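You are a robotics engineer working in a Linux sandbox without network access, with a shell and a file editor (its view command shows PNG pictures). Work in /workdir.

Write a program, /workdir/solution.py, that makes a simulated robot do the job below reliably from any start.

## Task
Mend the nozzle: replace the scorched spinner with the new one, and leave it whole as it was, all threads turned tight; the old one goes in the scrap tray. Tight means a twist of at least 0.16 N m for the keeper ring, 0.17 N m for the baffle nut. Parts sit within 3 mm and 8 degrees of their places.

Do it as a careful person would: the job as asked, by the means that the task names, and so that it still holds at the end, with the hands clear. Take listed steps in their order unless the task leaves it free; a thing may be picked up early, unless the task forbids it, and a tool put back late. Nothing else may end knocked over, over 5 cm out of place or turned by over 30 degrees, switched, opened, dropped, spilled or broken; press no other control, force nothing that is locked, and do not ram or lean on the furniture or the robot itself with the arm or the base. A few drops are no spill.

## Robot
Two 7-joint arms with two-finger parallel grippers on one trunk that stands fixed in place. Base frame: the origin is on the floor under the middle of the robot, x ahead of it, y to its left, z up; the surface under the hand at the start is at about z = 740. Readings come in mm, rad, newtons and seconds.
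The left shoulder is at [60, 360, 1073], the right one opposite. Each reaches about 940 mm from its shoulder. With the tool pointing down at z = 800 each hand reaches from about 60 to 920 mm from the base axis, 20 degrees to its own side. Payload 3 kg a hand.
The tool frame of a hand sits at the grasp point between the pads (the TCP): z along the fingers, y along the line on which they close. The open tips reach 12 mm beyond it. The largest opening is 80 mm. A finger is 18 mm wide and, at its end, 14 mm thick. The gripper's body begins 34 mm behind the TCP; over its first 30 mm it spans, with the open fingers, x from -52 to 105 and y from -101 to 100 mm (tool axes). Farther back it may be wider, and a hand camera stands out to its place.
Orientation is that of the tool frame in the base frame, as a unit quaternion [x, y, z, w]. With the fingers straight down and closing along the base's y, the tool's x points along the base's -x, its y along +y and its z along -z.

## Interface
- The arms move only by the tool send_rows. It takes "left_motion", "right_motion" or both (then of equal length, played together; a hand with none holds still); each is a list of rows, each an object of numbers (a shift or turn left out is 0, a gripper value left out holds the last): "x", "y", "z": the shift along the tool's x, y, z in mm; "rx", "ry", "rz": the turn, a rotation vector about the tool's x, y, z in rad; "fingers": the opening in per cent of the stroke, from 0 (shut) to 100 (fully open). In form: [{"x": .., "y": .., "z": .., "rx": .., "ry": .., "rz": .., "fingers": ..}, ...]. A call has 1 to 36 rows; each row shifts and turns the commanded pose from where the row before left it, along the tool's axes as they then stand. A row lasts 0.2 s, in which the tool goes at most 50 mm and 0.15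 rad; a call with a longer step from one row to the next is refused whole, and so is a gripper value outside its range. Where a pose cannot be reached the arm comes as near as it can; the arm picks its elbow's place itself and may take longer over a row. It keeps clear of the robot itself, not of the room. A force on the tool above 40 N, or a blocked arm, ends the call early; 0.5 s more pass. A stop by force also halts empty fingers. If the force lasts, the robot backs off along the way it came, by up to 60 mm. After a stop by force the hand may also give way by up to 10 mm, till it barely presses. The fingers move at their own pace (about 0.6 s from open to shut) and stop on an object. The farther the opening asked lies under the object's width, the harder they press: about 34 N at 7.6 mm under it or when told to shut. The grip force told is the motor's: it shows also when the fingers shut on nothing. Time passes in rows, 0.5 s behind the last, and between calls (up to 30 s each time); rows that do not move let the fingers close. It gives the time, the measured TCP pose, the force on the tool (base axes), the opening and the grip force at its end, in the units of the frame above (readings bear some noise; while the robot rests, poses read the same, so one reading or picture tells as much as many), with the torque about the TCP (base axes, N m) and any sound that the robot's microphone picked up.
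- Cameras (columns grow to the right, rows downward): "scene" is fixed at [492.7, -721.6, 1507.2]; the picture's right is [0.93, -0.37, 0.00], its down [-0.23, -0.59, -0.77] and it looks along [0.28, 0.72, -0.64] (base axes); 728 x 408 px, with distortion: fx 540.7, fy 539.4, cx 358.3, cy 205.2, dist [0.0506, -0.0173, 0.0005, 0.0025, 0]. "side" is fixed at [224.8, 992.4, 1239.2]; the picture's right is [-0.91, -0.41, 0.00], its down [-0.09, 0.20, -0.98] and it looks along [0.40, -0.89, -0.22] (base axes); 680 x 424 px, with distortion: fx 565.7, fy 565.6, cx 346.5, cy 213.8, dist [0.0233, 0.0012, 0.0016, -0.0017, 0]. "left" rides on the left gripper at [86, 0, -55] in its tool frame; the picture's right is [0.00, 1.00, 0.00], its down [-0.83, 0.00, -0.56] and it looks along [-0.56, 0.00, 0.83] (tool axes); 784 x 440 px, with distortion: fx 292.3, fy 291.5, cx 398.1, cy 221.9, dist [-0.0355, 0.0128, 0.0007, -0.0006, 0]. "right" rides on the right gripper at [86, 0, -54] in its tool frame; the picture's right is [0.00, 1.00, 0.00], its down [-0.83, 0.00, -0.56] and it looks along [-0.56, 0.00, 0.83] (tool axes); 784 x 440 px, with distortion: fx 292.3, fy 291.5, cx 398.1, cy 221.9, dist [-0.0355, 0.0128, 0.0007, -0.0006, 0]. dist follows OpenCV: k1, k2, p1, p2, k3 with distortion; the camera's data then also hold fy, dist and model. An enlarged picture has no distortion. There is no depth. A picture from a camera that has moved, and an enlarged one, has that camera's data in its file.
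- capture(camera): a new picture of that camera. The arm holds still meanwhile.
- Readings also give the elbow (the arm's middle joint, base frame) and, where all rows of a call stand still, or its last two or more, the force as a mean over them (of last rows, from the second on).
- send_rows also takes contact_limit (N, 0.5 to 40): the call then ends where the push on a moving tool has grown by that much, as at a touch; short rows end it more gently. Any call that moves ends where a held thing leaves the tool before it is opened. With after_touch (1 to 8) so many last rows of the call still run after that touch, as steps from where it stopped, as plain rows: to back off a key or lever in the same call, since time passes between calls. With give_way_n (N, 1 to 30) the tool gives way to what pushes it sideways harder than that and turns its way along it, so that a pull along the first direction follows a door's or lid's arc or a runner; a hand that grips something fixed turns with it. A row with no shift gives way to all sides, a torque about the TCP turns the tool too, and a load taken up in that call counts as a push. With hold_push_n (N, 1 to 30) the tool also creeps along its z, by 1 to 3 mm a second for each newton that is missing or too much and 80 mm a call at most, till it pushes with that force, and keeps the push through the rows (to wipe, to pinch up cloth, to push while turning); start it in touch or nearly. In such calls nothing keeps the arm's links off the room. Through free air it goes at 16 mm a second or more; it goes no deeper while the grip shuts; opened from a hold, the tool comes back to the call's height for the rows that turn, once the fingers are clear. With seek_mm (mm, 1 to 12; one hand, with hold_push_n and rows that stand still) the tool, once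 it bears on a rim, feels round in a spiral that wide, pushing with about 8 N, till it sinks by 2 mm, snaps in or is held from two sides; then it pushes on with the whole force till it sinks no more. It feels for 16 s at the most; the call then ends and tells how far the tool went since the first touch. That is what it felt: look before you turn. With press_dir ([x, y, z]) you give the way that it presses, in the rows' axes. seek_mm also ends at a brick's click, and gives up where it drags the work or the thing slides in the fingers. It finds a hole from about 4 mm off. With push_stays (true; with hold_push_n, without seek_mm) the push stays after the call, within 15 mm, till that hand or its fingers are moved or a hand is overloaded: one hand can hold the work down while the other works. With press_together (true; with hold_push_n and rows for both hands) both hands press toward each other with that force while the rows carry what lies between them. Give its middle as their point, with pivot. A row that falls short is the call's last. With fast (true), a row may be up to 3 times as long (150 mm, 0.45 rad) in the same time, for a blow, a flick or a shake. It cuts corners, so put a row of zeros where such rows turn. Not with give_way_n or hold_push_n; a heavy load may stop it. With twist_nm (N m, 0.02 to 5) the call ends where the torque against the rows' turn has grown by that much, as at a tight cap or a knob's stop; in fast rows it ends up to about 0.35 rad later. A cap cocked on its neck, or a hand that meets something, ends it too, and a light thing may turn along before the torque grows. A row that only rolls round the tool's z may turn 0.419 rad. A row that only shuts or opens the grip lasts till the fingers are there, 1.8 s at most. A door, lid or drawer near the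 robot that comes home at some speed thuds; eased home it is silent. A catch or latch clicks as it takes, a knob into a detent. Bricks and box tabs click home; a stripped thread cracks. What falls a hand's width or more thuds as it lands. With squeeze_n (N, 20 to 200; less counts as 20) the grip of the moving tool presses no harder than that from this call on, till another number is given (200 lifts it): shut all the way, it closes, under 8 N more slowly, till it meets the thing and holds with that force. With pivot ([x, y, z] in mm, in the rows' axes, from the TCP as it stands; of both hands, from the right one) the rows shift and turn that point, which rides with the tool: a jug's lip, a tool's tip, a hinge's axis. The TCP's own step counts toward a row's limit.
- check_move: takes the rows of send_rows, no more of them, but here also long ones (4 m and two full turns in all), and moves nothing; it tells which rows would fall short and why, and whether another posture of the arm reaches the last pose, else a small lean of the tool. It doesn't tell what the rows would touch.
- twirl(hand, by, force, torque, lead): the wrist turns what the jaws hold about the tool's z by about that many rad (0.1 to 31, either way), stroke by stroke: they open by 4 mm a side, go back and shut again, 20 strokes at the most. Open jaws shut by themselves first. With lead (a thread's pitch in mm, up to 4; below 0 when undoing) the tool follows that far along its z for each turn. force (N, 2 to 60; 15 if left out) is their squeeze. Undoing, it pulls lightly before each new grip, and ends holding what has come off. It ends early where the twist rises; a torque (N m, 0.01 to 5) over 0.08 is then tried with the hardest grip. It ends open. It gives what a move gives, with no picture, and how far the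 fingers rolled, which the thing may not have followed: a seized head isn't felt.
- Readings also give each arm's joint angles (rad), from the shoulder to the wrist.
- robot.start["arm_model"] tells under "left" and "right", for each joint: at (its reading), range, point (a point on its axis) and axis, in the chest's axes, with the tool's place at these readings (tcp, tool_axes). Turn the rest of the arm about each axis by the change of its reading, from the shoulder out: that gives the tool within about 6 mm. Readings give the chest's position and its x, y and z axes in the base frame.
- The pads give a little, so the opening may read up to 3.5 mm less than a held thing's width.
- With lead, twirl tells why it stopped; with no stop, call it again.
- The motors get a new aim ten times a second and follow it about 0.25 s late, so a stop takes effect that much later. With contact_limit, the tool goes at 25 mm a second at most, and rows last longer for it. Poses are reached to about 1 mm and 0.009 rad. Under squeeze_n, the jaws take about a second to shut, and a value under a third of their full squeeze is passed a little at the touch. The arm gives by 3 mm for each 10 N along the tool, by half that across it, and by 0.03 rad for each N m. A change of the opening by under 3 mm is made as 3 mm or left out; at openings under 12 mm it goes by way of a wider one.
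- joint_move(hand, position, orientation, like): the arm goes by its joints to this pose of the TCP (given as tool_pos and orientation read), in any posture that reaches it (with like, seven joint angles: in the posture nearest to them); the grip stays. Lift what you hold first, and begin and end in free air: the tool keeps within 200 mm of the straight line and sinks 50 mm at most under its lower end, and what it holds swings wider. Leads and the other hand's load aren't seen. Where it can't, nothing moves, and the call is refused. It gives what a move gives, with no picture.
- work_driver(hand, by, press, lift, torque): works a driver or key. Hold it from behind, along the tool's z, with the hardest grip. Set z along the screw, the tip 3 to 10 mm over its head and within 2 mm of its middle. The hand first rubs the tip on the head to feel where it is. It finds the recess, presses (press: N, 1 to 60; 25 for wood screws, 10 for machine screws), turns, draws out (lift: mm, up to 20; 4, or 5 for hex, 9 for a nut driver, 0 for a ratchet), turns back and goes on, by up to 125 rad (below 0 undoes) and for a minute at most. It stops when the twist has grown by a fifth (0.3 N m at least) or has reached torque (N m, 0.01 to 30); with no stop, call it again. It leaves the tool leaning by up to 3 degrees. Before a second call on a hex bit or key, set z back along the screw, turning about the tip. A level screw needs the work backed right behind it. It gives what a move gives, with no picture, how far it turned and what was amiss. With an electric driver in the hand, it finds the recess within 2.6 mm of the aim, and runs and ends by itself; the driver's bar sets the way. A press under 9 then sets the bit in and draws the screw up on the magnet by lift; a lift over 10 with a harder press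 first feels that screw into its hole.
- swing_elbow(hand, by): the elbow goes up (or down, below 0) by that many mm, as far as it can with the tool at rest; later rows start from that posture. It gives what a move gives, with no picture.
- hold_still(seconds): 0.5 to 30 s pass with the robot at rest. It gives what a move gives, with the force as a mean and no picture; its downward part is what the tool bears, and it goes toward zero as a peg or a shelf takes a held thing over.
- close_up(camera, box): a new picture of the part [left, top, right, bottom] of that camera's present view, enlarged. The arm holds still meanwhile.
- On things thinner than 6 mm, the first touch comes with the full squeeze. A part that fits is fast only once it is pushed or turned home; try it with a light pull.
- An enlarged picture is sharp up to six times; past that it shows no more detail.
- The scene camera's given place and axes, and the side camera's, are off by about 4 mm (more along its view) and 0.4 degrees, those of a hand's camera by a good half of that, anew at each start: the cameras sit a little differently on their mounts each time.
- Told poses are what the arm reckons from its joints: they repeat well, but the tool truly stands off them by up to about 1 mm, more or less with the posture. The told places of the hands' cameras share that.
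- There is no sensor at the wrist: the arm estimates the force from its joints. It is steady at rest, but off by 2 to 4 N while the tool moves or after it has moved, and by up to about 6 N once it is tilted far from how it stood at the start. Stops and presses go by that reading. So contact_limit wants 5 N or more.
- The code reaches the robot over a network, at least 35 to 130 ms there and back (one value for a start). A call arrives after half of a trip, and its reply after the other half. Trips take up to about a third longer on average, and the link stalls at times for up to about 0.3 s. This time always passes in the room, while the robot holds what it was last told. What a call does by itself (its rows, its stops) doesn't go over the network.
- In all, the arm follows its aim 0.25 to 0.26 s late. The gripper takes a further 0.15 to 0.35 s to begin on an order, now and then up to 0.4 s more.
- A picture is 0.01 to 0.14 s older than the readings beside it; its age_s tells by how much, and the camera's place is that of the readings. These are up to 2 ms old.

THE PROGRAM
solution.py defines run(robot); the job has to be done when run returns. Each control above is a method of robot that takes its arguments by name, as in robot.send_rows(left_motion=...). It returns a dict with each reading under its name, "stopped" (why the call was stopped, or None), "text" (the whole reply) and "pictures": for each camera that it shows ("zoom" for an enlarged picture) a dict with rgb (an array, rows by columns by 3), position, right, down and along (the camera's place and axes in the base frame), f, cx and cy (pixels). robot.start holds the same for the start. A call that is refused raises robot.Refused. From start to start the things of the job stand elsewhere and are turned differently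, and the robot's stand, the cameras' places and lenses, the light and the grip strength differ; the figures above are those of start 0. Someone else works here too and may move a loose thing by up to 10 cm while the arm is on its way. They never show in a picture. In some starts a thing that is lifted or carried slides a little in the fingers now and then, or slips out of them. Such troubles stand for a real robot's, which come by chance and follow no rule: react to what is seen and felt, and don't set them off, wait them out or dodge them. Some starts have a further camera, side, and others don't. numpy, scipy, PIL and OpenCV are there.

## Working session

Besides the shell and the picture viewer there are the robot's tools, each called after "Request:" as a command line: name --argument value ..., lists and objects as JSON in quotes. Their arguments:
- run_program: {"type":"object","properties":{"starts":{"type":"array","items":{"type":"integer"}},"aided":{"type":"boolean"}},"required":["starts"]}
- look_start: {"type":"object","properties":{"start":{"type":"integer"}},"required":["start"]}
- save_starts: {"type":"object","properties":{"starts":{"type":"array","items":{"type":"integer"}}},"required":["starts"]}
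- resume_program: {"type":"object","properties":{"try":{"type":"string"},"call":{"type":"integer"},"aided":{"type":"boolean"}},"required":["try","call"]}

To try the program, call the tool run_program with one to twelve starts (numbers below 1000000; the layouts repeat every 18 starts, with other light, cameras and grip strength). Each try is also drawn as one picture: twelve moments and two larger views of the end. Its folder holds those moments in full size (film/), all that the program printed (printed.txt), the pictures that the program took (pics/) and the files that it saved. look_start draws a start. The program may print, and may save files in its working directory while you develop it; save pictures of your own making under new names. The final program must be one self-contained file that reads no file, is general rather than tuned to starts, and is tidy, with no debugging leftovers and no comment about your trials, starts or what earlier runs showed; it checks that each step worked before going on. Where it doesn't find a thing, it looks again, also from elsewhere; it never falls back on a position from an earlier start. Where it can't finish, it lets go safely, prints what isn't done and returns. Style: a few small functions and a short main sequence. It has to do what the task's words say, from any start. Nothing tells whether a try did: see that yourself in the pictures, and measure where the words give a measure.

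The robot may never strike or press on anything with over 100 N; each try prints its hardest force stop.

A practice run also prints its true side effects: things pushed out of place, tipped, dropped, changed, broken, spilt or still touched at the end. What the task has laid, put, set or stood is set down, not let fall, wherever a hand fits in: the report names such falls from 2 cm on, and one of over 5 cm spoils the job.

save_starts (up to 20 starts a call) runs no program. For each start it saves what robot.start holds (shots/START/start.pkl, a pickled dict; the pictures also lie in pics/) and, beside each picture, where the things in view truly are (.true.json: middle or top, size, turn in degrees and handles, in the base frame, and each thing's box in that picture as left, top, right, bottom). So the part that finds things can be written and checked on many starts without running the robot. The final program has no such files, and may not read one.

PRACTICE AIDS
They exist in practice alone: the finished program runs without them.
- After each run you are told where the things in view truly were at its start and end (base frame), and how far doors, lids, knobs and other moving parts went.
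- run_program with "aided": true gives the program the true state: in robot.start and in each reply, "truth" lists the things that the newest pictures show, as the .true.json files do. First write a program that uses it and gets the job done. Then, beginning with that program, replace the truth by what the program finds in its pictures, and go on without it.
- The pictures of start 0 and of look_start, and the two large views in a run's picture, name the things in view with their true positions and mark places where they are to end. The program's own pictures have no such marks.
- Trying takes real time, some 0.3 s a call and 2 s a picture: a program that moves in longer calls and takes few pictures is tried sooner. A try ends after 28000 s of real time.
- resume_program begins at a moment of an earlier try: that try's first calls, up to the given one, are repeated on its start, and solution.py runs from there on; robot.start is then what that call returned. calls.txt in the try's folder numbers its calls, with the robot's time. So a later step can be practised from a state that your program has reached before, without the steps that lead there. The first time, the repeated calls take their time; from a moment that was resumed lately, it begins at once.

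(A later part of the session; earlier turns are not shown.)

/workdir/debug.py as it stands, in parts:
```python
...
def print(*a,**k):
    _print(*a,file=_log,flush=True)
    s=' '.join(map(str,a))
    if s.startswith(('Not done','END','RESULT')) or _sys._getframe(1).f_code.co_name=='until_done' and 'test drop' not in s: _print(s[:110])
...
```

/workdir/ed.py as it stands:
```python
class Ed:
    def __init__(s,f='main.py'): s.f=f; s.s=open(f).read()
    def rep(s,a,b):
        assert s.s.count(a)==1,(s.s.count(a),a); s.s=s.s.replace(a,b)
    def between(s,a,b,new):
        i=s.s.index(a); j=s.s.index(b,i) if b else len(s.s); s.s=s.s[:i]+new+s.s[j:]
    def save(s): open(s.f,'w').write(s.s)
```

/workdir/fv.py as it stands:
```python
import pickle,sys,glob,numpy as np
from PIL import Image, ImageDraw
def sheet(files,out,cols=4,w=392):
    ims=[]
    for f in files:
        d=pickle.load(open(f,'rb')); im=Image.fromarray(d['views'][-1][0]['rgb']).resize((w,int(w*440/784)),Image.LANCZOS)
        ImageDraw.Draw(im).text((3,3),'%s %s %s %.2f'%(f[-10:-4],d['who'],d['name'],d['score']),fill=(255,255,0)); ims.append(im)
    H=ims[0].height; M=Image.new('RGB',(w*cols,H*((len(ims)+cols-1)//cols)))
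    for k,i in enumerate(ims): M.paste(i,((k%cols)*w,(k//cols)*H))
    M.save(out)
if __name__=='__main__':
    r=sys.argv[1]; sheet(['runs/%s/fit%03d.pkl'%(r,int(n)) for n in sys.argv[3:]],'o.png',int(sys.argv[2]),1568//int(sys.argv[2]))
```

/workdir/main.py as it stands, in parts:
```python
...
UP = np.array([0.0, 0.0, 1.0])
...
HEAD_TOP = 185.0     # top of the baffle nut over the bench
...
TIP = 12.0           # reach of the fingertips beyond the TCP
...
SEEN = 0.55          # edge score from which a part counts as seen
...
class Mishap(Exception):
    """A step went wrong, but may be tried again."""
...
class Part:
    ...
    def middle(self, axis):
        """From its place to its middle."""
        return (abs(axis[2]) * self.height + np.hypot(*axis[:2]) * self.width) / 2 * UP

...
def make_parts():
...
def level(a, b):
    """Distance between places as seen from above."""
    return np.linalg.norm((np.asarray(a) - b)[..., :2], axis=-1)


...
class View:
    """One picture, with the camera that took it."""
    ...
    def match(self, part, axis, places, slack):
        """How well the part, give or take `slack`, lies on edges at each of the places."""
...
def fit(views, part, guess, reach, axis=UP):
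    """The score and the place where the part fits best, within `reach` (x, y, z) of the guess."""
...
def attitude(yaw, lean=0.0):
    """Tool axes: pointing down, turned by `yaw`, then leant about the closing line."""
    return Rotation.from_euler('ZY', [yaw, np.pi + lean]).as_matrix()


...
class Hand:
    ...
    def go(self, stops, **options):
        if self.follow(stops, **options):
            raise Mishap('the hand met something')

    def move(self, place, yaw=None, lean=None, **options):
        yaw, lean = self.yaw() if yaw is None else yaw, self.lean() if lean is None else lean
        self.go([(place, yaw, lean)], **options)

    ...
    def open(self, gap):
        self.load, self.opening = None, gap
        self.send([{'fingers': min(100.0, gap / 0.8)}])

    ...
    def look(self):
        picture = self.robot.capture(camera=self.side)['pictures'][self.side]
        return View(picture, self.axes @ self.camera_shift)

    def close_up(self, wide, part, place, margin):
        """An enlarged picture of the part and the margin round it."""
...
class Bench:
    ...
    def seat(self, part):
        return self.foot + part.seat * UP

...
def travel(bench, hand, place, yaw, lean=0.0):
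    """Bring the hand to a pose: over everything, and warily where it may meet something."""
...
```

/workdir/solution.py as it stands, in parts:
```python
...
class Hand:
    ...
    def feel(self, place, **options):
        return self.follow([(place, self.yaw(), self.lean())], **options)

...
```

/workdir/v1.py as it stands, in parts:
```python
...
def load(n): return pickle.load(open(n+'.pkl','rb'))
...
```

View /workdir/o.png

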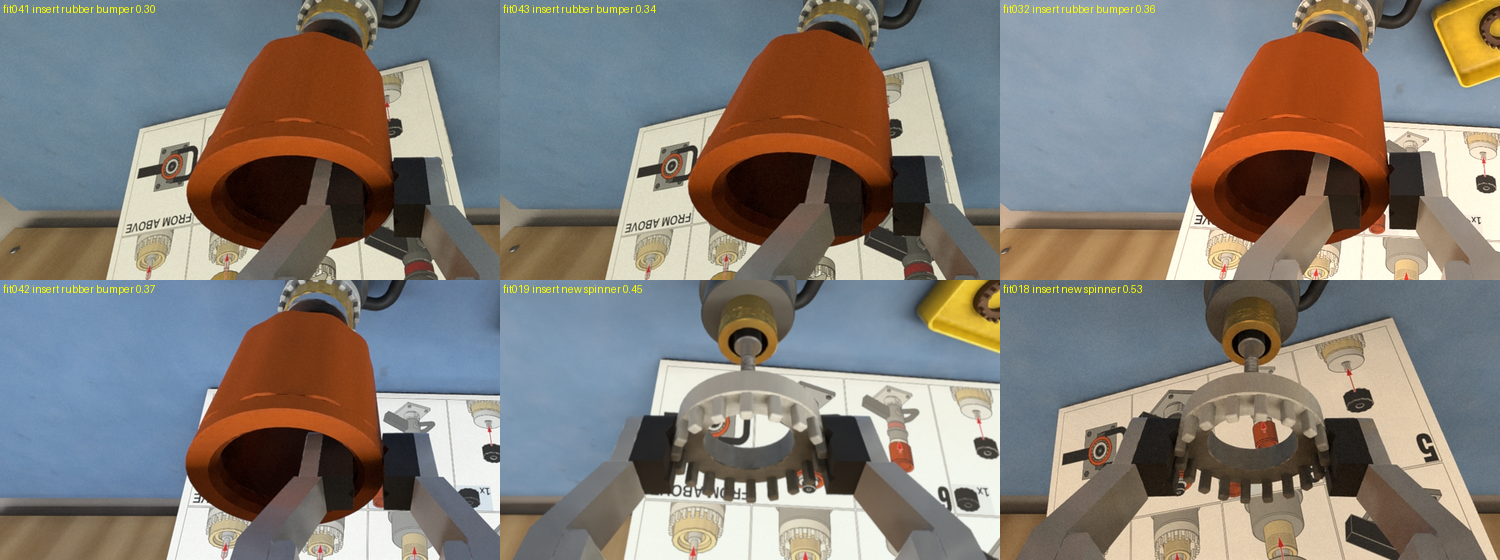

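```bash
cd /workdir; python3 - <<'EOF'
import fv
fv.sheet(['runs/031_start115/fit014.pkl','runs/031_start115/fit030.pkl','runs/031_start115/fit051.pkl','runs/031_start112/fit034.pkl','runs/031_start112/fit009.pkl','runs/032_start134/fit019.pkl'],'o.png',3,500)
EOF
grep -E -B2 -A3 "FIT(14|30|51) " runs/031_start115/log.txt | cut -c1-200; grep -E -B8 -A3 "FIT(34) " runs/031_start112/log.txt | cut -c1-220
```

```text
    #103 320s send_ right=8 [734.5, -277.2, 952.3] yaw 0.59 lean -0.00 F [-1.8, -1.6, -1.6] gap 37.4 
    #104 322s send_ right=5 [760.3, -91.1, 968.1] yaw -0.00 lean 0.01 F [-1.2, -2.7, -0.2] gap 37.4 
  FIT14 inspect baffle disc [760.5  -89.45 903.7 ] score 0.42 d_guess [ 0.4   0.55 -8.2 ] err [ 0.5   0.55 -1.3 ] tilt 0 yaw -20.0
 search baffle disc #106
    #107 324s send_ right=6 [559.9, -130.3, 1080.7] yaw 0.00 lean 0.15 F [-1.5, -1.9, -1.3] gap 37.4 
    #108 326s send_ right=1 [560.1, -130.4, 1080.6] yaw 0.00 lean 0.15 F [-1.9, -1.7, -0.9] gap 79.9 
--
    #184 553s send_ right=8 [644.6, -312.4, 951.6] yaw 0.15 lean -0.00 F [-0.7, -1.2, -3.2] gap 49.7 
    #185 555s send_ right=7 [760.4, -90.6, 952.0] yaw -0.00 lean 0.00 F [-0.5, -1.8, -1.4] gap 49.7 
  FIT30 inspect scorched spinner [760.5  -89.45 877.8 ] score 0.33 d_guess [  0.4    0.55 -10.7 ] err [ 0.5   0.55 -2.2 ] tilt 0 yaw -20.0
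 search scorched spinner #187
    #188 558s send_ right=7 [559.9, -130.0, 1080.5] yaw -0.00 lean 0.15 F [-1.6, -1.2, 0.4] gap 49.7 
    #189 559s send_ right=1 [559.7, -130.3, 1080.2] yaw -0.00 lean 0.15 F [-1.2, -1.1, -0.2] gap 79.9 
--
    #390 1138s send_ right=2 [760.1, -63.7, 952.5] yaw 0.00 lean -0.00 F [-0.5, -0.1, -0.9] gap 21.1 
    #391 1139s send_ right=1 [759.7, -88.4, 965.2] yaw 0.00 lean 0.00 F [-1.1, -0.7, -0.2] gap 21.1 
  FIT51 inspect rubber bumper [759.7  -90.55 858.75] score 0.47 d_guess [ -0.4   -0.55 -13.35] err [-0.3  -0.55  1.75] tilt 0 yaw -17.0
 grasp rubber bumper #393
    #394 1140s send_ right=1 [759.8, -89.8, 965.9] yaw -0.00 lean 0.00 F [-0.7, -0.9, -0.4] gap 73.7 
    #395 1141s send_ right=1 [760.9, -90.9, 955.8] yaw -0.00 lean 0.00 F [0.0, -1.0, 0.5] gap 73.7 
    #314 820s send_ right=7 [659.8, -139.1, 963.3] yaw 0.01 lean -0.00 F [0.4, -1.6, 0.5] gap 23.4 
    #315 821s send_ right=2 conta=10 [658.5, -139.3, 960.9] yaw -0.00 lean -0.00 F [0.6, -1.8, 0.2] gap 23.4 
  FIT33 insert baffle nut [ 661.32 -139.45  943.35] score 0.70 d_guess [ 2.3  -0.15 -2.55] err [ 3.32  0.55 -1.65] tilt 0 yaw 164.0
    #318 822s send_ right=2 [657.5, -138.8, 951.8] yaw -0.00 lean -0.00 F [1.1, -1.5, -0.1] gap 23.4 
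    #319 825s send_ right=9 conta=6 [657.4, -138.8, 939.0] yaw -0.00 lean -0.00 F [1.8, -1.5, 0.3] gap 23.4 >> stopped in row 9 (right hand): touch
    #320 826s send_ right=1 [657.3, -138.8, 938.9] yaw -0.00 lean -0.00 F [1.7, -1.5, 0.0] gap 35.6 
put_on baffle nut #320
    #321 827s send_ right=3 [659.4, -139.2, 980.7] yaw 0.01 lean 0.00 F [1.8, -1.3, 0.2] gap 35.6 
  FIT34 inspect baffle nut [ 659.5  -139.05  921.  ] score 0.18 d_guess [-0.4   0.15 -0.2 ] err [ 7.5  -0.05  2.  ] tilt 40 yaw 155.0
 search baffle nut #323
    #324 829s send_ right=4 [560.8, -129.6, 1080.1] yaw -0.00 lean 0.15 F [0.9, -1.3, 0.2] gap 35.6 
    #325 830s send_ right=1 [560.5, -129.2, 1080.2] yaw -0.00 lean 0.15 F [0.4, -1.2, 0.6] gap 79.9 
```

View /workdir/o.png

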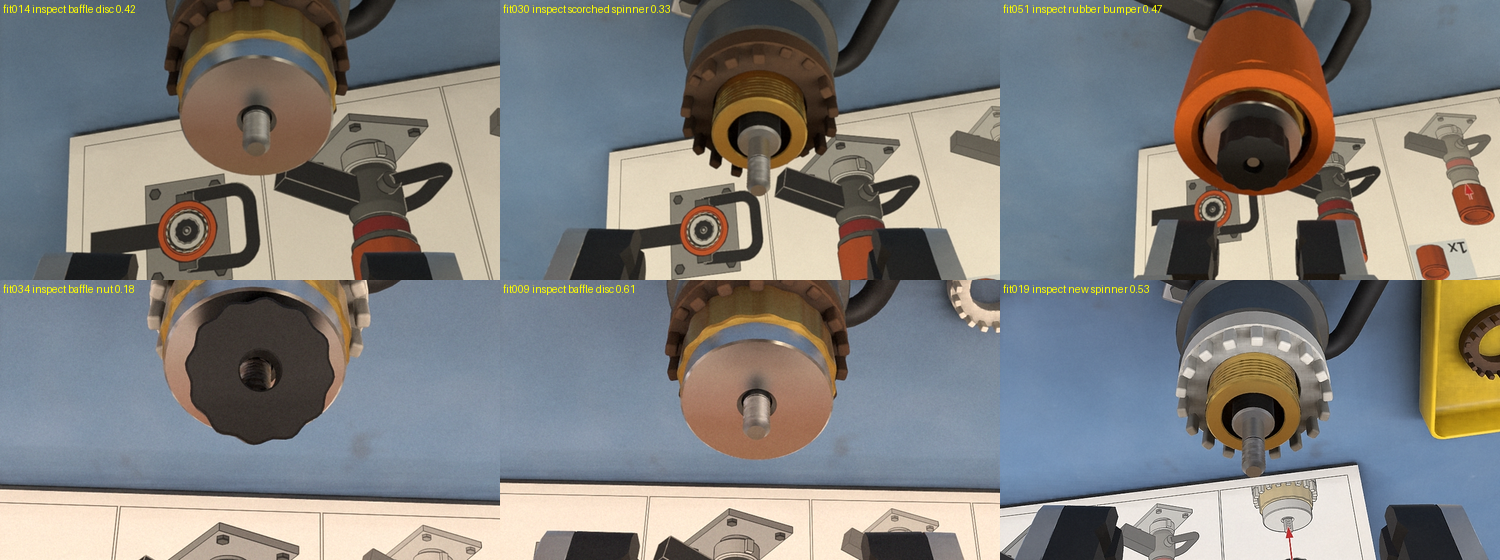

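```bash
cd /workdir; cat > t42.py <<'EOF'
import glob,re,collections,numpy as np
np.set_printoptions(suppress=True,precision=1,linewidth=200)
S=collections.defaultdict(list)
for f in sorted(glob.glob('runs/0[23]*/log.txt')+glob.glob('runs/02[0-7]*/printed.txt')+glob.glob('runs/01[89]*/printed.txt')):
    for l in open(f):
        m=re.match(r'\s+FIT(\d+) (insert) (.*?) \[(.*?)\] score ([\d.-]+) d_guess \[(.*?)\] err \[(.*?)\] tilt (\d+)',l)
        if m:
            d=np.array(m[6].split(),float); e=np.array(m[7].split(),float)
            S[m[3]].append((f[5:17],m[1],float(m[5]),d,d-e,int(m[8])))
for k,v in S.items():
    D=np.array([x[3] for x in v]); T=np.array([x[4] for x in v])
    print(k,len(v),'d mean',D.mean(0),'sd',D.std(0),'true mean',T.mean(0),'sd',T.std(0),'applied',(np.linalg.norm(D,axis=1)>1.5).sum())
    if 'bumper' in k: continue
    for x in v:
        if np.linalg.norm(x[3])>2.2 or np.linalg.norm(x[4])>2.5: print('    ',*x)
EOF
python3 t42.py
```

```text
new spinner 47 d mean [ 0.4  0.  -1. ] sd [0.5 0.3 2.1] true mean [-0.2  0.  -0.1] sd [0.5 0.4 0.5] applied 9
     030_start1/l 36 0.51 [-0.2  0.1 -7.3] [-0.5 -0.1  0.3] 0
     031_start121 19 0.45 [-0.8  0.1 -7.5] [-0.6  0.7 -0.6] 0
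     032_start120 27 0.6 [-0.4 -0.1 -8. ] [-1.3  0.2 -0.2] 0
     032_start127 18 0.53 [ 0.1  0.  -7.6] [ 0.5  0.4 -0.5] 0
keeper ring 46 d mean [ 0.4 -0.  -0.6] sd [0.5 0.2 1. ] true mean [-0.3  0.  -0.3] sd [0.5 0.4 1.2] applied 5
     018_start2/p 26 0.82 [ 0.8 -0.2 -4.5] [ 0.  -0.6 -4. ] 0
     018_start3/p 23 0.83 [-0.2  0.1 -4.9] [-0.5  0.1 -5.4] 0
     027_start101 28 0.78 [ 0.5  0.2 -2.7] [-0.9  0.7 -3.4] 0
baffle disc 45 d mean [-0.   0.  -0.2] sd [0.5 0.3 0.3] true mean [-0.4  0.1 -0.3] sd [0.5 0.5 0.5] applied 0
baffle nut 44 d mean [ 1.5 -0.  -1.2] sd [1.  0.3 0.8] true mean [-0.2 -0.  -0.4] sd [0.5 0.5 0.7] applied 30
     018_start4/p 33 0.7 [ 2.9  0.2 -1.9] [ 0.   0.7 -0.2] 0
     018_start7/p 28 0.71 [ 2.9  0.  -1.8] [ 0.2  0.3 -0.2] 0
     018_start9/p 28 0.64 [ 2.9 -0.1 -1.8] [ 0.2 -0.1 -0.3] 0
     021_start4/p 27 0.78 [ 2.1  0.  -1.2] [-0.2 -0.4 -0.6] 0
     026_start9/p 31 0.67 [ 2.7 -0.2 -1.8] [ 0.1 -0.2 -1. ] 0
     027_start101 35 0.73 [ 2.5 -0.1 -3.8] [-0.5 -0.1 -3. ] 0
     027_start102 26 0.67 [ 1.9  0.2 -1.6] [-0.4 -0.3 -0.6] 0
     027_start106 26 0.77 [ 2.1 -0.2 -1.7] [-0.5 -0.6 -0.4] 0
     027_start110 27 0.67 [ 2.   0.1 -1.5] [0.1 0.5 0. ] 0
     029_start12/ 94 0.76 [ 1.8 -0.1 -1.6] [ 0.3  0.5 -0.3] 0
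     031_start112 33 0.7 [ 2.3 -0.1 -2.5] [-1.  -0.7 -0.9] 0
     031_start112 54 0.71 [ 1.7  0.2 -2.1] [-0.9 -0.5 -0.7] 0
     031_start113 28 0.77 [ 2.1  0.1 -1.4] [ 0.3 -0.5 -0.4] 0
     031_start114 32 0.7 [ 3.  -0.4 -1.4] [-0.3  0.   0.3] 0
     031_start115 46 0.64 [ 2.7  0.4 -1.9] [ 0.1 -0.4 -0.7] 0
     031_start116 28 0.75 [ 1.6  0.2 -1.8] [-1.1  0.8 -0.6] 0
     031_start118 26 0.76 [ 1.8  0.1 -1.8] [ 0.3 -0.6 -0.3] 0
     032_start120 37 0.69 [ 1.8 -0.2 -2.8] [-0.3  0.7 -1.9] 0
     032_start129 33 0.74 [ 1.9  0.1 -1.2] [ 0.2 -0.3  0.6] 1
rubber bumper 47 d mean [0.2 1.6 0.9] sd [1.4 0.8 1.4] true mean [-0.1  0.8  0.6] sd [0.8 0.7 0.8] applied 39
```

```bash
cd /workdir; cat > t43.py <<'EOF'
import glob,pickle,collections,numpy as np, main as M
np.set_printoptions(suppress=True,precision=2,linewidth=200)
P={p.name:p for p in M.make_parts()}
R=[(0.4,0.6),(0.4,2.0),(0.8,2.0),(1.2,2.0)]
S=collections.defaultdict(list)
for f in sorted(glob.glob('runs/03[12]*/fit*.pkl')):
    d=pickle.load(open(f,'rb'))
    if d['who']!='inspect' or d['guess'][2]<800 or d['truth'] is None: continue
    part=P[d['name']]; tr=np.array(d['truth']['centre'])-part.middle(M.UP)
    if d['truth']['tilt']>3 or M.level(tr,d['guess'])>4: continue
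    cam,eye=d['views'][0]; v=M.View(cam,eye-np.asarray(cam['position']))
    row=[]
    for r in R:
        s,p=M.fit([v],part,d['guess'],(*r,d['reach'][2])); row.append((s,p[2]-tr[2]))
    S[d['name']].append(row)
for k,v in S.items():
    v=np.array(v); print(k,len(v))
    for i,r in enumerate(R): print('  ',r,'low',np.sort(v[:,i,0])[:4],'med %.2f'%np.median(v[:,i,0]),'z err sd %.2f'%v[:,i,1].std(),'ext',np.sort(v[:,i,1])[[0,1,-2,-1]])
EOF
python3 t43.py
```

```text
rubber bumper 70
   (0.4, 0.6) low [0.47 0.68 0.7  0.71] med 0.77 z err sd 0.54 ext [-1.2  -0.75  1.75  1.8 ]
   (0.4, 2.0) low [0.68 0.7  0.71 0.72] med 0.77 z err sd 0.53 ext [-1.2  -0.75  1.55  1.8 ]
   (0.8, 2.0) low [0.7  0.7  0.72 0.72] med 0.77 z err sd 0.53 ext [-0.85 -0.75  1.55  1.8 ]
   (1.2, 2.0) low [0.7  0.7  0.72 0.72] med 0.77 z err sd 0.53 ext [-0.85 -0.8   1.55  1.8 ]
baffle nut 69
   (0.4, 0.6) low [0.62 0.65 0.68 0.68] med 0.74 z err sd 0.51 ext [-1.   -0.95  1.2   1.25]
   (0.4, 2.0) low [0.62 0.65 0.68 0.68] med 0.74 z err sd 0.51 ext [-1.   -0.95  1.2   1.25]
   (0.8, 2.0) low [0.64 0.67 0.68 0.68] med 0.75 z err sd 0.63 ext [-1.1  -1.1   1.3   1.45]
   (1.2, 2.0) low [0.66 0.67 0.68 0.68] med 0.75 z err sd 0.69 ext [-2.25 -1.4   1.35  1.75]
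baffle disc 46
   (0.4, 0.6) low [0.42 0.61 0.63 0.76] med 0.84 z err sd 0.57 ext [-1.3  -0.5   1.55  1.9 ]
   (0.4, 2.0) low [0.74 0.76 0.76 0.76] med 0.84 z err sd 0.52 ext [-0.5  -0.35  1.6   1.9 ]
   (0.8, 2.0) low [0.76 0.78 0.78 0.78] med 0.84 z err sd 0.49 ext [-0.9  -0.7   1.05  1.25]
   (1.2, 2.0) low [0.76 0.77 0.78 0.79] med 0.84 z err sd 0.45 ext [-0.9  -0.7   0.9   0.95]
keeper ring 70
   (0.4, 0.6) low [0.62 0.69 0.69 0.69] med 0.76 z err sd 0.54 ext [-0.95 -0.85  1.4   1.45]
   (0.4, 2.0) low [0.62 0.69 0.69 0.69] med 0.76 z err sd 0.54 ext [-0.95 -0.85  1.4   1.45]
   (0.8, 2.0) low [0.69 0.69 0.69 0.7 ] med 0.76 z err sd 0.54 ext [-1.2  -0.95  1.15  1.45]
   (1.2, 2.0) low [0.69 0.69 0.69 0.71] med 0.77 z err sd 0.51 ext [-1.   -0.95  1.1   1.2 ]
scorched spinner 23
   (0.4, 0.6) low [0.33 0.54 0.54 0.55] med 0.58 z err sd 0.77 ext [-2.2  -0.65  1.35  1.5 ]
   (0.4, 2.0) low [0.54 0.54 0.55 0.56] med 0.59 z err sd 0.72 ext [-1.85 -0.65  1.35  1.5 ]
   (0.8, 2.0) low [0.54 0.55 0.55 0.56] med 0.59 z err sd 0.73 ext [-1.7  -0.95  1.35  1.8 ]
   (1.2, 2.0) low [0.54 0.55 0.55 0.56] med 0.58 z err sd 0.84 ext [-2.   -1.85  1.55  1.6 ]
new spinner 24
   (0.4, 0.6) low [0.53 0.61 0.62 0.62] med 0.65 z err sd 0.73 ext [-0.95 -0.65  1.85  2.05]
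   (0.4, 2.0) low [0.61 0.62 0.62 0.63] med 0.65 z err sd 0.67 ext [-0.95 -0.85  1.1   1.65]
   (0.8, 2.0) low [0.63 0.63 0.63 0.64] med 0.67 z err sd 0.62 ext [-1.6  -1.25  0.6   0.95]
   (1.2, 2.0) low [0.61 0.62 0.62 0.63] med 0.67 z err sd 0.70 ext [-1.6  -1.15  1.05  1.2 ]
```

```bash
cd /workdir; cat > t44.py <<'EOF'
import glob,pickle,collections,re,numpy as np, main as M
np.set_printoptions(suppress=True,precision=2,linewidth=200)
P={p.name:p for p in M.make_parts()}
S=collections.defaultdict(list); H=collections.defaultdict(list)
for f in sorted(glob.glob('runs/03[12]*/fit*.pkl')+glob.glob('runs/027*/fit*.pkl')+glob.glob('runs/018*/fit*.pkl')):
    try: d=pickle.load(open(f,'rb'))
    except Exception as e: continue
    if d.get('truth') is None or d['name'] not in P: continue
    part=P[d['name']]; tr=np.array(d['truth']['centre'])-part.middle(M.UP)
    if d['who'] not in('insert','inspect'): continue
    cam,eye=d['views'][0]; v=M.View(cam,eye-np.asarray(cam['position']))
    if d['who']=='insert':
        s,p=M.fit([v],part,d['guess'],(1,1,6)); S[d['name']].append((s,p[2]-d['guess'][2],tr[2]-d['guess'][2]))
    elif d['guess'][2]>800 and abs(tr[2]-740-part.seat)<0.7 and M.level(tr,d['guess'])<4:
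        s,p=M.fit([v],part,d['guess'],(0.8,2,d['reach'][2])); H[d['name']].append(p[2]-(d['guess'][2]-(d['reach'][2]-3)))
for k,v in S.items():
    v=np.array(v); print(k,len(v),'low',np.sort(v[:,0])[:5],'med',np.median(v[:,0]).round(2),'dz err',(v[:,1]-v[:,2]).mean().round(2),(v[:,1]-v[:,2]).std().round(2)); print('   ',v[(v[:,1]<-1.5)|(v[:,2]<-1.5)].round(2).tolist())
for k,v in H.items(): print(k,len(v),'rise at home',np.sort(v)[[0,1,2,-3,-2,-1]])
EOF
python3 t44.py
```

```text
new spinner 40 low [0.54 0.55 0.55 0.56 0.57] med 0.62 dz err -0.22 0.6
    []
keeper ring 38 low [0.73 0.73 0.73 0.74 0.74] med 0.8 dz err -0.23 0.47
    [[0.82, -4.45, -4.0], [0.83, -4.9, -5.4], [0.78, -2.9, -3.4]]
baffle disc 38 low [0.78 0.79 0.79 0.8  0.8 ] med 0.85 dz err 0.17 0.45
    []
baffle nut 39 low [0.56 0.57 0.61 0.63 0.63] med 0.7 dz err -0.12 0.54
    [[0.7, -2.55, -3.0], [0.66, -1.55, -0.9], [0.64, 0.0, -1.5], [0.66, -2.0, -1.9]]
rubber bumper 43 low [0.26 0.27 0.28 0.28 0.3 ] med 0.41 dz err 0.15 0.83
    []
rubber bumper 80 rise at home [-1.6  -1.15 -1.15  1.4   1.45  2.1 ]
baffle nut 78 rise at home [-1.4  -1.05 -1.05  0.9   1.2   1.55]
baffle disc 78 rise at home [-0.7  -0.65 -0.6   1.1   1.35  1.35]
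keeper ring 78 rise at home [-0.95 -0.55 -0.5   1.35  1.4   1.45]
scorched spinner 39 rise at home [-2.   -1.3  -1.25  0.6   1.05  1.3 ]
new spinner 41 rise at home [-1.4  -1.3  -1.25  0.4   0.55  0.75]
```

```bash
cd /workdir; cat > e42.py <<'EOF'
from ed import Ed
e=Ed()
e.rep("(0.4, 0.6, rise)","(0.8, 2, rise)")
e.rep("if rise < 1.5 and (part.fast","if rise < 2.3 and (part.fast")
e.between("def insert(","    hand.move(bench.foot + (HEAD_TOP + 8)",'''def slide(hand, part, guess):
    """How far the held part has slid down in the fingers from where it should be."""
    score, place = fit([hand.close_up(hand.look(), part, guess, 6)], part, guess, (1, 1, 6))
    if score < SEEN - 0.2:
        raise Mishap('it does not sit well in the fingers')
    return guess[2] - place[2] if score > SEEN and guess[2] - place[2] > 1.5 else 0


def insert(bench, hand, part):
    """Lower the held part over the nozzle's axis as far as it goes, and let go."""
    offset = attitude(0.0) @ hand.load.middle - part.middle(UP)
    travel(bench, hand, bench.foot + (HEAD_TOP + 20) * UP - offset, 0.0)
    if part is not bench.bumper:
        offset[2] -= slide(hand, part, hand.position + offset)
    end = bench.seat(part) + part.thread * UP - offset
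    if part is bench.bumper:
        end[2] = bench.table + HEAD_TOP + TIP + 2
''')
e.save()
EOF
python3 e42.py; grep -n -A26 "^def slide" main.py
```

```text
855:def slide(hand, part, guess):
856-    """How far the held part has slid down in the fingers from where it should be."""
857-    score, place = fit([hand.close_up(hand.look(), part, guess, 6)], part, guess, (1, 1, 6))
858-    if score < SEEN - 0.2:
859-        raise Mishap('it does not sit well in the fingers')
860-    return guess[2] - place[2] if score > SEEN and guess[2] - place[2] > 1.5 else 0
861-
862-
863-def insert(bench, hand, part):
864-    """Lower the held part over the nozzle's axis as far as it goes, and let go."""
865-    offset = attitude(0.0) @ hand.load.middle - part.middle(UP)
866-    travel(bench, hand, bench.foot + (HEAD_TOP + 20) * UP - offset, 0.0)
867-    if part is not bench.bumper:
868-        offset[2] -= slide(hand, part, hand.position + offset)
869-    end = bench.seat(part) + part.thread * UP - offset
870-    if part is bench.bumper:
871-        end[2] = bench.table + HEAD_TOP + TIP + 2
872-    hand.move(bench.foot + (HEAD_TOP + 8) * UP - offset, step=5)
873-    hand.feel(end - (part is not bench.bumper) * 3 * UP, step=2, contact_limit=6)
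874-    if hand.position[2] > end[2] + 1.8:
875-        hand.send([{}] * 3, resync=True, hold_push_n=8, seek_mm=5)
876-    if hand.position[2] > end[2] + 4:
877-        hand.move(hand.aim + 10 * UP, step=5)
878-        raise Mishap('it does not go over the stem')
879-    part.at, part.fast = bench.seat(part), False
880-    hand.open(hand.gap + 12)
881-
```

```bash
cd /workdir; cat > e43.py <<'EOF'
from ed import Ed
e=Ed()
e.between("    if part is not bench.bumper:\n        offset[2] -= slide","    if hand.position[2] > end[2] + 1.8",'''    if part is bench.bumper:    # the finger inside it stops just over the nut
        end = lowest = np.array([*hand.aim[:2], bench.table + HEAD_TOP + TIP + 2])
    else:
        offset[2] -= slide(hand, part, hand.position + offset)
        end = bench.seat(part) + part.thread * UP - offset
        lowest = end - 3 * UP
    hand.move(bench.foot + (HEAD_TOP + 8) * UP - offset, step=5)
    hand.feel(lowest, step=2, contact_limit=6)
''')
e.rep("end = lowest = np.array([*hand.aim[:2], bench.table + HEAD_TOP + TIP + 2])","end = lowest = bench.foot + (HEAD_TOP + TIP + 2) * UP - offset * (1, 1, 0)")
e.save()
EOF
python3 e43.py; sed -n 317,323p runs/032_start120/calls.txt | cut -c1-150; grep -n -A12 "^ tighten baffle nut" runs/032_start124/log.txt | cut -c1-150
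cat > h7.py <<'EOF'
def run(robot):
    r=robot.send_rows(right_motion=[{'fingers':0.0}],squeeze_n=200)
    print('gap',r['right_finger_gap'],r['right_finger_force'],r['right_wrist_torque'])
    out=[]
    for i in range(24):
        r=robot.send_rows(right_motion=[{'rz':-0.012},{},{}])
        out.append(round(r['right_wrist_torque'][2],3))
    print(out)
EOF
cp h7.py solution.py
```

```text
317 1073.7 s twirl
318 1074.5 s send_rows
319 1112.5 s twirl
320 1113.2 s send_rows
321 1114.3 s send_rows
322 1118.1 s send_rows
323 1118.1 s capture
357: tighten baffle nut #299
358-    #300 878s twirl force=30 by=31 lead=1.0 torqu=0.35 [710.2, -90.2, 932.8] yaw -1.42 lean -0.01 F [1.0, 1.3, -0.6] gap 37.4 >> fingers rolled: 1
359-    #301 878s send_ right=1 conta=10 [710.0, -91.5, 932.5] yaw -1.42 lean -0.00 F [3.0, 2.1, -0.4] gap 37.4 
360-    #302 939s twirl force=30 by=28.050863762026005 lead=1.0 torqu=0.35 [710.1, -90.8, 929.6] yaw -1.42 lean -0.02 F [2.2, -0.2, 0.3] gap 37.4 >> f
361-    #303 940s send_ right=1 conta=10 [710.1, -91.0, 929.6] yaw -1.42 lean -0.00 F [1.6, 1.1, -0.2] gap 37.4 
362-    #304 975s twirl force=30 by=12.342863762026006 lead=1.0 torqu=0.35 [709.9, -90.7, 929.0] yaw 0.70 lean -0.01 F [2.6, 1.2, 1.2] gap 37.4 >> fin
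363-    #305 976s send_ right=1 conta=10 [709.8, -90.9, 927.9] yaw 0.70 lean 0.00 F [-0.3, 1.5, 1.1] gap 37.4 
364-    #306 987s twirl force=30 by=7.350863762026006 lead=1.0 torqu=0.35 [710.2, -90.8, 927.9] yaw 0.63 lean 0.00 F [1.2, 1.2, -0.6] gap 37.4 >> fing
365-    #307 988s send_ right=1 conta=10 [710.2, -90.8, 927.9] yaw 0.63 lean 0.00 F [1.2, 1.2, -0.7] gap 37.4 
366-put_on baffle nut #307
367-    #308 989s send_ right=3 [709.8, -90.6, 951.3] yaw 0.63 lean 0.00 F [0.1, 0.7, -2.8] gap 37.4 
368-    #309 991s send_ right=5 [709.5, -90.5, 980.5] yaw -0.01 lean -0.00 F [0.8, 0.9, -0.4] gap 37.4 
369-  FIT35 inspect baffle nut [710.3  -90.8  912.65] score 0.78 d_guess [ 0.3   0.   -7.45] err [ 0.3  -0.8  -0.35] tilt 0 yaw 141.0
```

Request:
resume_program --try "032_start120" --call 320

```text
start 120: the program ran to its end; ended at 1143 s after 25 calls; force stops 0; side effects: fn nut is still touched; picture: runs/033_start120/film.png
truly, at the start (base frame, mm): spinner middle [517.0, 83.0, 748.0], turned 5.0 degrees; baffle disc middle [660.0, -40.0, 909.0], turned -20.0 degrees; keeper ring middle [660.0, -40.0, 897.0], turned -20.0 degrees; baffle nut middle [660.0, -40.0, 919.0], turned -20.0 degrees; rubber bumper middle [660.0, -40.0, 883.0], turned -20.0 degrees; scrap top [728.0, 221.0, 744.0], turned -76.0 degrees
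truly, at the end (base frame, mm): spinner middle [660.0, -39.0, 888.0], turned -38.0 degrees; baffle disc middle [660.0, -40.0, 909.0], turned -20.0 degrees; keeper ring middle [660.0, -40.0, 897.0], turned 170.0 degrees; baffle nut middle [660.0, -40.0, 919.0], turned 93.0 degrees; rubber bumper middle [532.0, -183.0, 767.0], turned -1.0 degrees; scorched spinner middle [734.0, 217.0, 752.0], turned 49.0 degrees; scrap top [728.0, 221.0, 744.0], turned -76.0 degrees; leaflet middle [930.0, -133.0, 873.0], turned -74.0 degrees; scrap tray middle [728.0, 221.0, 755.0], turned -76.0 degrees
gap 23.4 41.1 [0.11, 0.01, -0.03]
[-0.18, -0.23, -0.19, -0.22, -0.08, -0.28, -0.19, -0.28, -0.3, -0.34, -0.27, -0.21, -0.21, -0.25, -0.24, -0.09, -0.23, -0.23, -0.25, -0.23, -0.22, -0.21, -0.23, -0.16]
```

```bash
cd /workdir; python3 -c "import main" && cat main.py debug.py > solution.py
```

```text
(no output)
```

Request:
run_program --starts '[135,136,137,138,139,140,141,142,143,144,145,146]' --aided true

```text
start 135: the program ran to its end; ended at 1030 s after 335 calls; force stops 0; side effects: none; picture: runs/034_start135/film.png
truly, at the start (base frame, mm): spinner middle [567.0, -103.0, 748.0], turned 20.0 degrees; baffle disc middle [660.0, -190.0, 909.0], turned -20.0 degrees; keeper ring middle [660.0, -190.0, 897.0], turned -20.0 degrees; baffle nut middle [660.0, -190.0, 919.0], turned -20.0 degrees; rubber bumper middle [660.0, -190.0, 883.0], turned -20.0 degrees; scrap top [814.0, 49.0, 744.0], turned -63.0 degrees
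truly, at the end (base frame, mm): spinner middle [660.0, -189.0, 888.0], turned 12.0 degrees; baffle disc middle [660.0, -189.0, 909.0], turned -20.0 degrees; keeper ring middle [660.0, -190.0, 897.0], turned 159.0 degrees; baffle nut middle [660.0, -190.0, 919.0], turned 141.0 degrees; rubber bumper middle [660.0, -190.0, 883.0], turned -17.0 degrees; scorched spinner middle [818.0, 46.0, 752.0], turned 65.0 degrees; scrap top [815.0, 48.0, 744.0], turned -63.0 degrees
END sim 1030 s, real 478 s, cpu 32

start 136: the program ran to its end; ended at 1040 s after 310 calls; force stops 0; side effects: none; picture: runs/034_start136/film.png
truly, at the start (base frame, mm): spinner middle [548.0, -133.0, 748.0], turned -115.0 degrees; baffle disc middle [660.0, -140.0, 909.0], turned -20.0 degrees; keeper ring middle [660.0, -140.0, 897.0], turned -20.0 degrees; baffle nut middle [660.0, -140.0, 919.0], turned -20.0 degrees; rubber bumper middle [660.0, -140.0, 883.0], turned -20.0 degrees; scrap top [707.0, 92.0, 744.0], turned -107.0 degrees; scrap tray middle [707.0, 92.0, 755.0], turned -107.0 degrees
truly, at the end (base frame, mm): spinner middle [660.0, -139.0, 888.0], turned -124.0 degrees; baffle disc middle [659.0, -140.0, 909.0], turned -20.0 degrees; keeper ring middle [660.0, -140.0, 897.0], turned -18.0 degrees; baffle nut middle [660.0, -140.0, 919.0], turned 145.0 degrees; rubber bumper middle [660.0, -140.0, 883.0], turned -22.0 degrees; scorched spinner middle [711.0, 95.0, 752.0], turned -3.0 degrees; scrap top [707.0, 92.0, 744.0], turned -107.0 degrees
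END sim 1040 s, real 493 s, cpu 28

start 137: the program ran to its end; ended at 1197 s after 415 calls; force stops 0; side effects: none; picture: runs/034_start137/film.png
truly, at the start (base frame, mm): spinner middle [774.0, -218.0, 748.0], turned -48.0 degrees; baffle disc middle [760.0, -90.0, 909.0], turned -20.0 degrees; keeper ring middle [760.0, -90.0, 897.0], turned -20.0 degrees; baffle nut middle [760.0, -90.0, 919.0], turned -20.0 degrees; rubber bumper middle [760.0, -90.0, 883.0], turned -20.0 degrees; scrap top [752.0, 150.0, 744.0], turned -57.0 degrees; scrap tray middle [752.0, 150.0, 755.0], turned -57.0 degrees
truly, at the end (base frame, mm): spinner middle [760.0, -90.0, 888.0], turned -99.0 degrees; baffle disc middle [761.0, -90.0, 909.0], turned -20.0 degrees; keeper ring middle [760.0, -90.0, 897.0], turned 160.0 degrees; baffle nut middle [760.0, -90.0, 919.0], turned 143.0 degrees; rubber bumper middle [760.0, -90.0, 883.0], turned -99.0 degrees; scorched spinner middle [759.0, 151.0, 752.0], turned 49.0 degrees; scrap top [752.0, 150.0, 744.0], turned -57.0 degrees
rubber bumper: it slipped out of the fingers
new spinner: it slipped out of the fingers
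END sim 1197 s, real 548 s, cpu 27

start 138: the program ran to its end; ended at 1078 s after 336 calls; force stops 0; side effects: none; picture: runs/034_start138/film.png
truly, at the start (base frame, mm): spinner middle [517.0, 83.0, 748.0], turned 5.0 degrees; baffle disc middle [660.0, -40.0, 909.0], turned -20.0 degrees; keeper ring middle [660.0, -40.0, 897.0], turned -20.0 degrees; baffle nut middle [660.0, -40.0, 919.0], turned -20.0 degrees; rubber bumper middle [660.0, -40.0, 883.0], turned -20.0 degrees; scrap top [728.0, 221.0, 744.0], turned -76.0 degrees
truly, at the end (base frame, mm): spinner middle [660.0, -40.0, 888.0], turned -28.0 degrees; baffle disc middle [660.0, -40.0, 909.0], turned -21.0 degrees; keeper ring middle [660.0, -40.0, 897.0], turned 161.0 degrees; baffle nut middle [660.0, -40.0, 919.0], turned 143.0 degrees; rubber bumper middle [660.0, -40.0, 883.0], turned -12.0 degrees; scorched spinner middle [732.0, 219.0, 752.0], turned 41.0 degrees; scrap top [728.0, 221.0, 744.0], turned -76.0 degrees
END sim 1078 s, real 511 s, cpu 27

start 139: the program ran to its end; ended at 1090 s after 348 calls; force stops 0; side effects: none; picture: runs/034_start139/film.png
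truly, at the start (base frame, mm): spinner middle [571.0, 132.0, 748.0], turned 45.0 degrees; baffle disc middle [660.0, -90.0, 909.0], turned -20.0 degrees; keeper ring middle [660.0, -90.0, 897.0], turned -20.0 degrees; baffle nut middle [660.0, -90.0, 919.0], turned -20.0 degrees; rubber bumper middle [660.0, -90.0, 883.0], turned -20.0 degrees; scrap top [718.0, 156.0, 744.0], turned -110.0 degrees
truly, at the end (base frame, mm): spinner middle [660.0, -89.0, 888.0], turned -1.0 degrees; baffle disc middle [660.0, -90.0, 909.0], turned -13.0 degrees; keeper ring middle [660.0, -90.0, 897.0], turned 151.0 degrees; baffle nut middle [660.0, -90.0, 919.0], turned 144.0 degrees; rubber bumper middle [660.0, -90.0, 883.0], turned -36.0 degrees; scorched spinner middle [725.0, 158.0, 752.0], turned 25.0 degrees; scrap top [718.0, 156.0, 744.0], turned -110.0 degrees
END sim 1090 s, real 517 s, cpu 32

start 140: the program ran to its end; ended at 1122 s after 357 calls; force stops 0; side effects: none; picture: runs/034_start140/film.png
truly, at the start (base frame, mm): spinner middle [626.0, 7.0, 748.0], turned -69.0 degrees; baffle disc middle [710.0, -90.0, 909.0], turned -20.0 degrees; keeper ring middle [710.0, -90.0, 897.0], turned -20.0 degrees; baffle nut middle [710.0, -90.0, 919.0], turned -20.0 degrees; rubber bumper middle [710.0, -90.0, 883.0], turned -20.0 degrees; scrap top [762.0, 191.0, 744.0], turned -58.0 degrees; scrap tray middle [762.0, 191.0, 755.0], turned -58.0 degrees
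truly, at the end (base frame, mm): spinner middle [710.0, -90.0, 888.0], turned -69.0 degrees; baffle disc middle [709.0, -90.0, 909.0], turned -20.0 degrees; keeper ring middle [710.0, -90.0, 897.0], turned 45.0 degrees; baffle nut middle [710.0, -90.0, 919.0], turned 146.0 degrees; rubber bumper middle [710.0, -90.0, 883.0], turned -19.0 degrees; scorched spinner middle [768.0, 190.0, 752.0], turned 53.0 degrees; scrap top [762.0, 191.0, 744.0], turned -58.0 degrees
keeper ring: the fingers closed to 0.0 mm, not on the part
END sim 1122 s, real 500 s, cpu 25

start 141: the program ran to its end; ended at 1066 s after 318 calls; force stops 0; side effects: none; picture: runs/034_start141/film.png
truly, at the start (base frame, mm): spinner middle [451.0, -130.0, 748.0], turned 122.0 degrees; baffle disc middle [660.0, -190.0, 909.0], turned -20.0 degrees; keeper ring middle [660.0, -190.0, 897.0], turned -20.0 degrees; baffle nut middle [660.0, -190.0, 919.0], turned -20.0 degrees; rubber bumper middle [660.0, -190.0, 883.0], turned -20.0 degrees; scrap top [739.0, 68.0, 744.0], turned -70.0 degrees
truly, at the end (base frame, mm): spinner middle [660.0, -190.0, 888.0], turned 79.0 degrees; baffle disc middle [660.0, -189.0, 909.0], turned -19.0 degrees; keeper ring middle [660.0, -190.0, 897.0], turned 152.0 degrees; baffle nut middle [660.0, -190.0, 919.0], turned 142.0 degrees; rubber bumper middle [660.0, -190.0, 883.0], turned -21.0 degrees; scorched spinner middle [742.0, 72.0, 752.0], turned 152.0 degrees; scrap top [740.0, 69.0, 744.0], turned -70.0 degrees
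END sim 1066 s, real 498 s, cpu 32

start 142: the program ran to its end; ended at 1053 s after 334 calls; force stops 0; side effects: none; picture: runs/034_start142/film.png
truly, at the start (base frame, mm): spinner middle [629.0, -176.0, 748.0], turned -114.0 degrees; baffle disc middle [710.0, -90.0, 909.0], turned -20.0 degrees; keeper ring middle [710.0, -90.0, 897.0], turned -20.0 degrees; baffle nut middle [710.0, -90.0, 919.0], turned -20.0 degrees; rubber bumper middle [710.0, -90.0, 883.0], turned -20.0 degrees; scrap top [719.0, 81.0, 744.0], turned 103.0 degrees; scrap tray middle [719.0, 81.0, 755.0], turned 103.0 degrees
truly, at the end (base frame, mm): spinner middle [710.0, -90.0, 888.0], turned -127.0 degrees; baffle disc middle [710.0, -90.0, 909.0], turned -20.0 degrees; keeper ring middle [710.0, -90.0, 897.0], turned -20.0 degrees; baffle nut middle [710.0, -90.0, 919.0], turned 142.0 degrees; rubber bumper middle [710.0, -90.0, 883.0], turned -30.0 degrees; scorched spinner middle [724.0, 84.0, 752.0], turned 23.0 degrees; scrap top [719.0, 81.0, 744.0], turned 103.0 degrees
END sim 1053 s, real 494 s, cpu 28

start 143: the program ran to its end; ended at 1205 s after 384 calls; force stops 0; side effects: none; picture: runs/034_start143/film.png
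truly, at the start (base frame, mm): spinner middle [697.0, 81.0, 748.0], turned -50.0 degrees; baffle disc middle [760.0, -40.0, 909.0], turned -20.0 degrees; keeper ring middle [760.0, -40.0, 897.0], turned -20.0 degrees; baffle nut middle [760.0, -40.0, 919.0], turned -20.0 degrees; rubber bumper middle [760.0, -40.0, 883.0], turned -20.0 degrees; scrap top [804.0, 218.0, 744.0], turned -56.0 degrees
truly, at the end (base frame, mm): spinner middle [760.0, -40.0, 888.0], turned -127.0 degrees; baffle disc middle [760.0, -40.0, 909.0], turned -80.0 degrees; keeper ring middle [760.0, -40.0, 897.0], turned 1.0 degrees; baffle nut middle [760.0, -40.0, 919.0], turned 144.0 degrees; rubber bumper middle [760.0, -40.0, 883.0], turned -17.0 degrees; scorched spinner middle [812.0, 220.0, 752.0], turned 65.0 degrees; scrap top [804.0, 218.0, 744.0], turned -56.0 degrees
END sim 1205 s, real 552 s, cpu 22

start 144: the program ran to its end; ended at 1024 s after 320 calls; force stops 0; side effects: none; picture: runs/034_start144/film.png
truly, at the start (base frame, mm): spinner middle [686.0, -49.0, 748.0], turned -42.0 degrees; baffle disc middle [760.0, -190.0, 909.0], turned -20.0 degrees; baffle nut middle [760.0, -190.0, 919.0], turned -20.0 degrees; rubber bumper middle [760.0, -190.0, 883.0], turned -20.0 degrees; scrap top [828.0, -34.0, 744.0], turned 116.0 degrees
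truly, at the end (base frame, mm): spinner middle [760.0, -190.0, 888.0], turned -42.0 degrees; baffle disc middle [759.0, -190.0, 909.0], turned -20.0 degrees; keeper ring middle [760.0, -190.0, 897.0], turned -16.0 degrees; baffle nut middle [760.0, -190.0, 919.0], turned 145.0 degrees; rubber bumper middle [760.0, -190.0, 883.0], turned -14.0 degrees; scorched spinner middle [829.0, -35.0, 752.0], turned -11.0 degrees; scrap top [828.0, -34.0, 744.0], turned 116.0 degrees
END sim 1024 s, real 478 s, cpu 18

start 145: the program ran to its end; ended at 1163 s after 336 calls; force stops 0; side effects: none; picture: runs/034_start145/film.png
truly, at the start (base frame, mm): spinner middle [618.0, -154.0, 748.0], turned 56.0 degrees; baffle disc middle [660.0, -40.0, 909.0], turned -20.0 degrees; keeper ring middle [660.0, -40.0, 897.0], turned -20.0 degrees; baffle nut middle [660.0, -40.0, 919.0], turned -20.0 degrees; rubber bumper middle [660.0, -40.0, 883.0], turned -20.0 degrees; scrap top [549.0, 99.0, 744.0], turned -51.0 degrees; scrap tray middle [549.0, 99.0, 755.0], turned -51.0 degrees
truly, at the end (base frame, mm): spinner middle [660.0, -40.0, 888.0], turned 125.0 degrees; baffle disc middle [660.0, -40.0, 909.0], turned -20.0 degrees; keeper ring middle [660.0, -40.0, 897.0], turned 146.0 degrees; baffle nut middle [660.0, -40.0, 919.0], turned 143.0 degrees; rubber bumper middle [660.0, -40.0, 883.0], turned -18.0 degrees; scorched spinner middle [550.0, 101.0, 752.0], turned -11.0 degrees; scrap top [549.0, 99.0, 744.0], turned -51.0 degrees
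END sim 1163 s, real 555 s, cpu 30

start 146: the program ran to its end; ended at 1108 s after 356 calls; force stops 0; side effects: none; picture: runs/034_start146/film.png
truly, at the start (base frame, mm): spinner middle [653.0, -28.0, 748.0], turned -59.0 degrees; baffle disc middle [660.0, -140.0, 909.0], turned -20.0 degrees; keeper ring middle [660.0, -140.0, 897.0], turned -20.0 degrees; baffle nut middle [660.0, -140.0, 919.0], turned -20.0 degrees; rubber bumper middle [660.0, -140.0, 883.0], turned -20.0 degrees; scrap top [788.0, 103.0, 744.0], turned -65.0 degrees
truly, at the end (base frame, mm): spinner middle [660.0, -140.0, 888.0], turned 1.0 degrees; baffle disc middle [660.0, -139.0, 909.0], turned -20.0 degrees; keeper ring middle [660.0, -140.0, 897.0], turned 161.0 degrees; baffle nut middle [660.0, -140.0, 919.0], turned 146.0 degrees; rubber bumper middle [660.0, -140.0, 883.0], turned -30.0 degrees; scorched spinner middle [792.0, 99.0, 752.0], turned 23.0 degrees; scrap top [788.0, 103.0, 744.0], turned -65.0 degrees
END sim 1108 s, real 515 s, cpu 24
```

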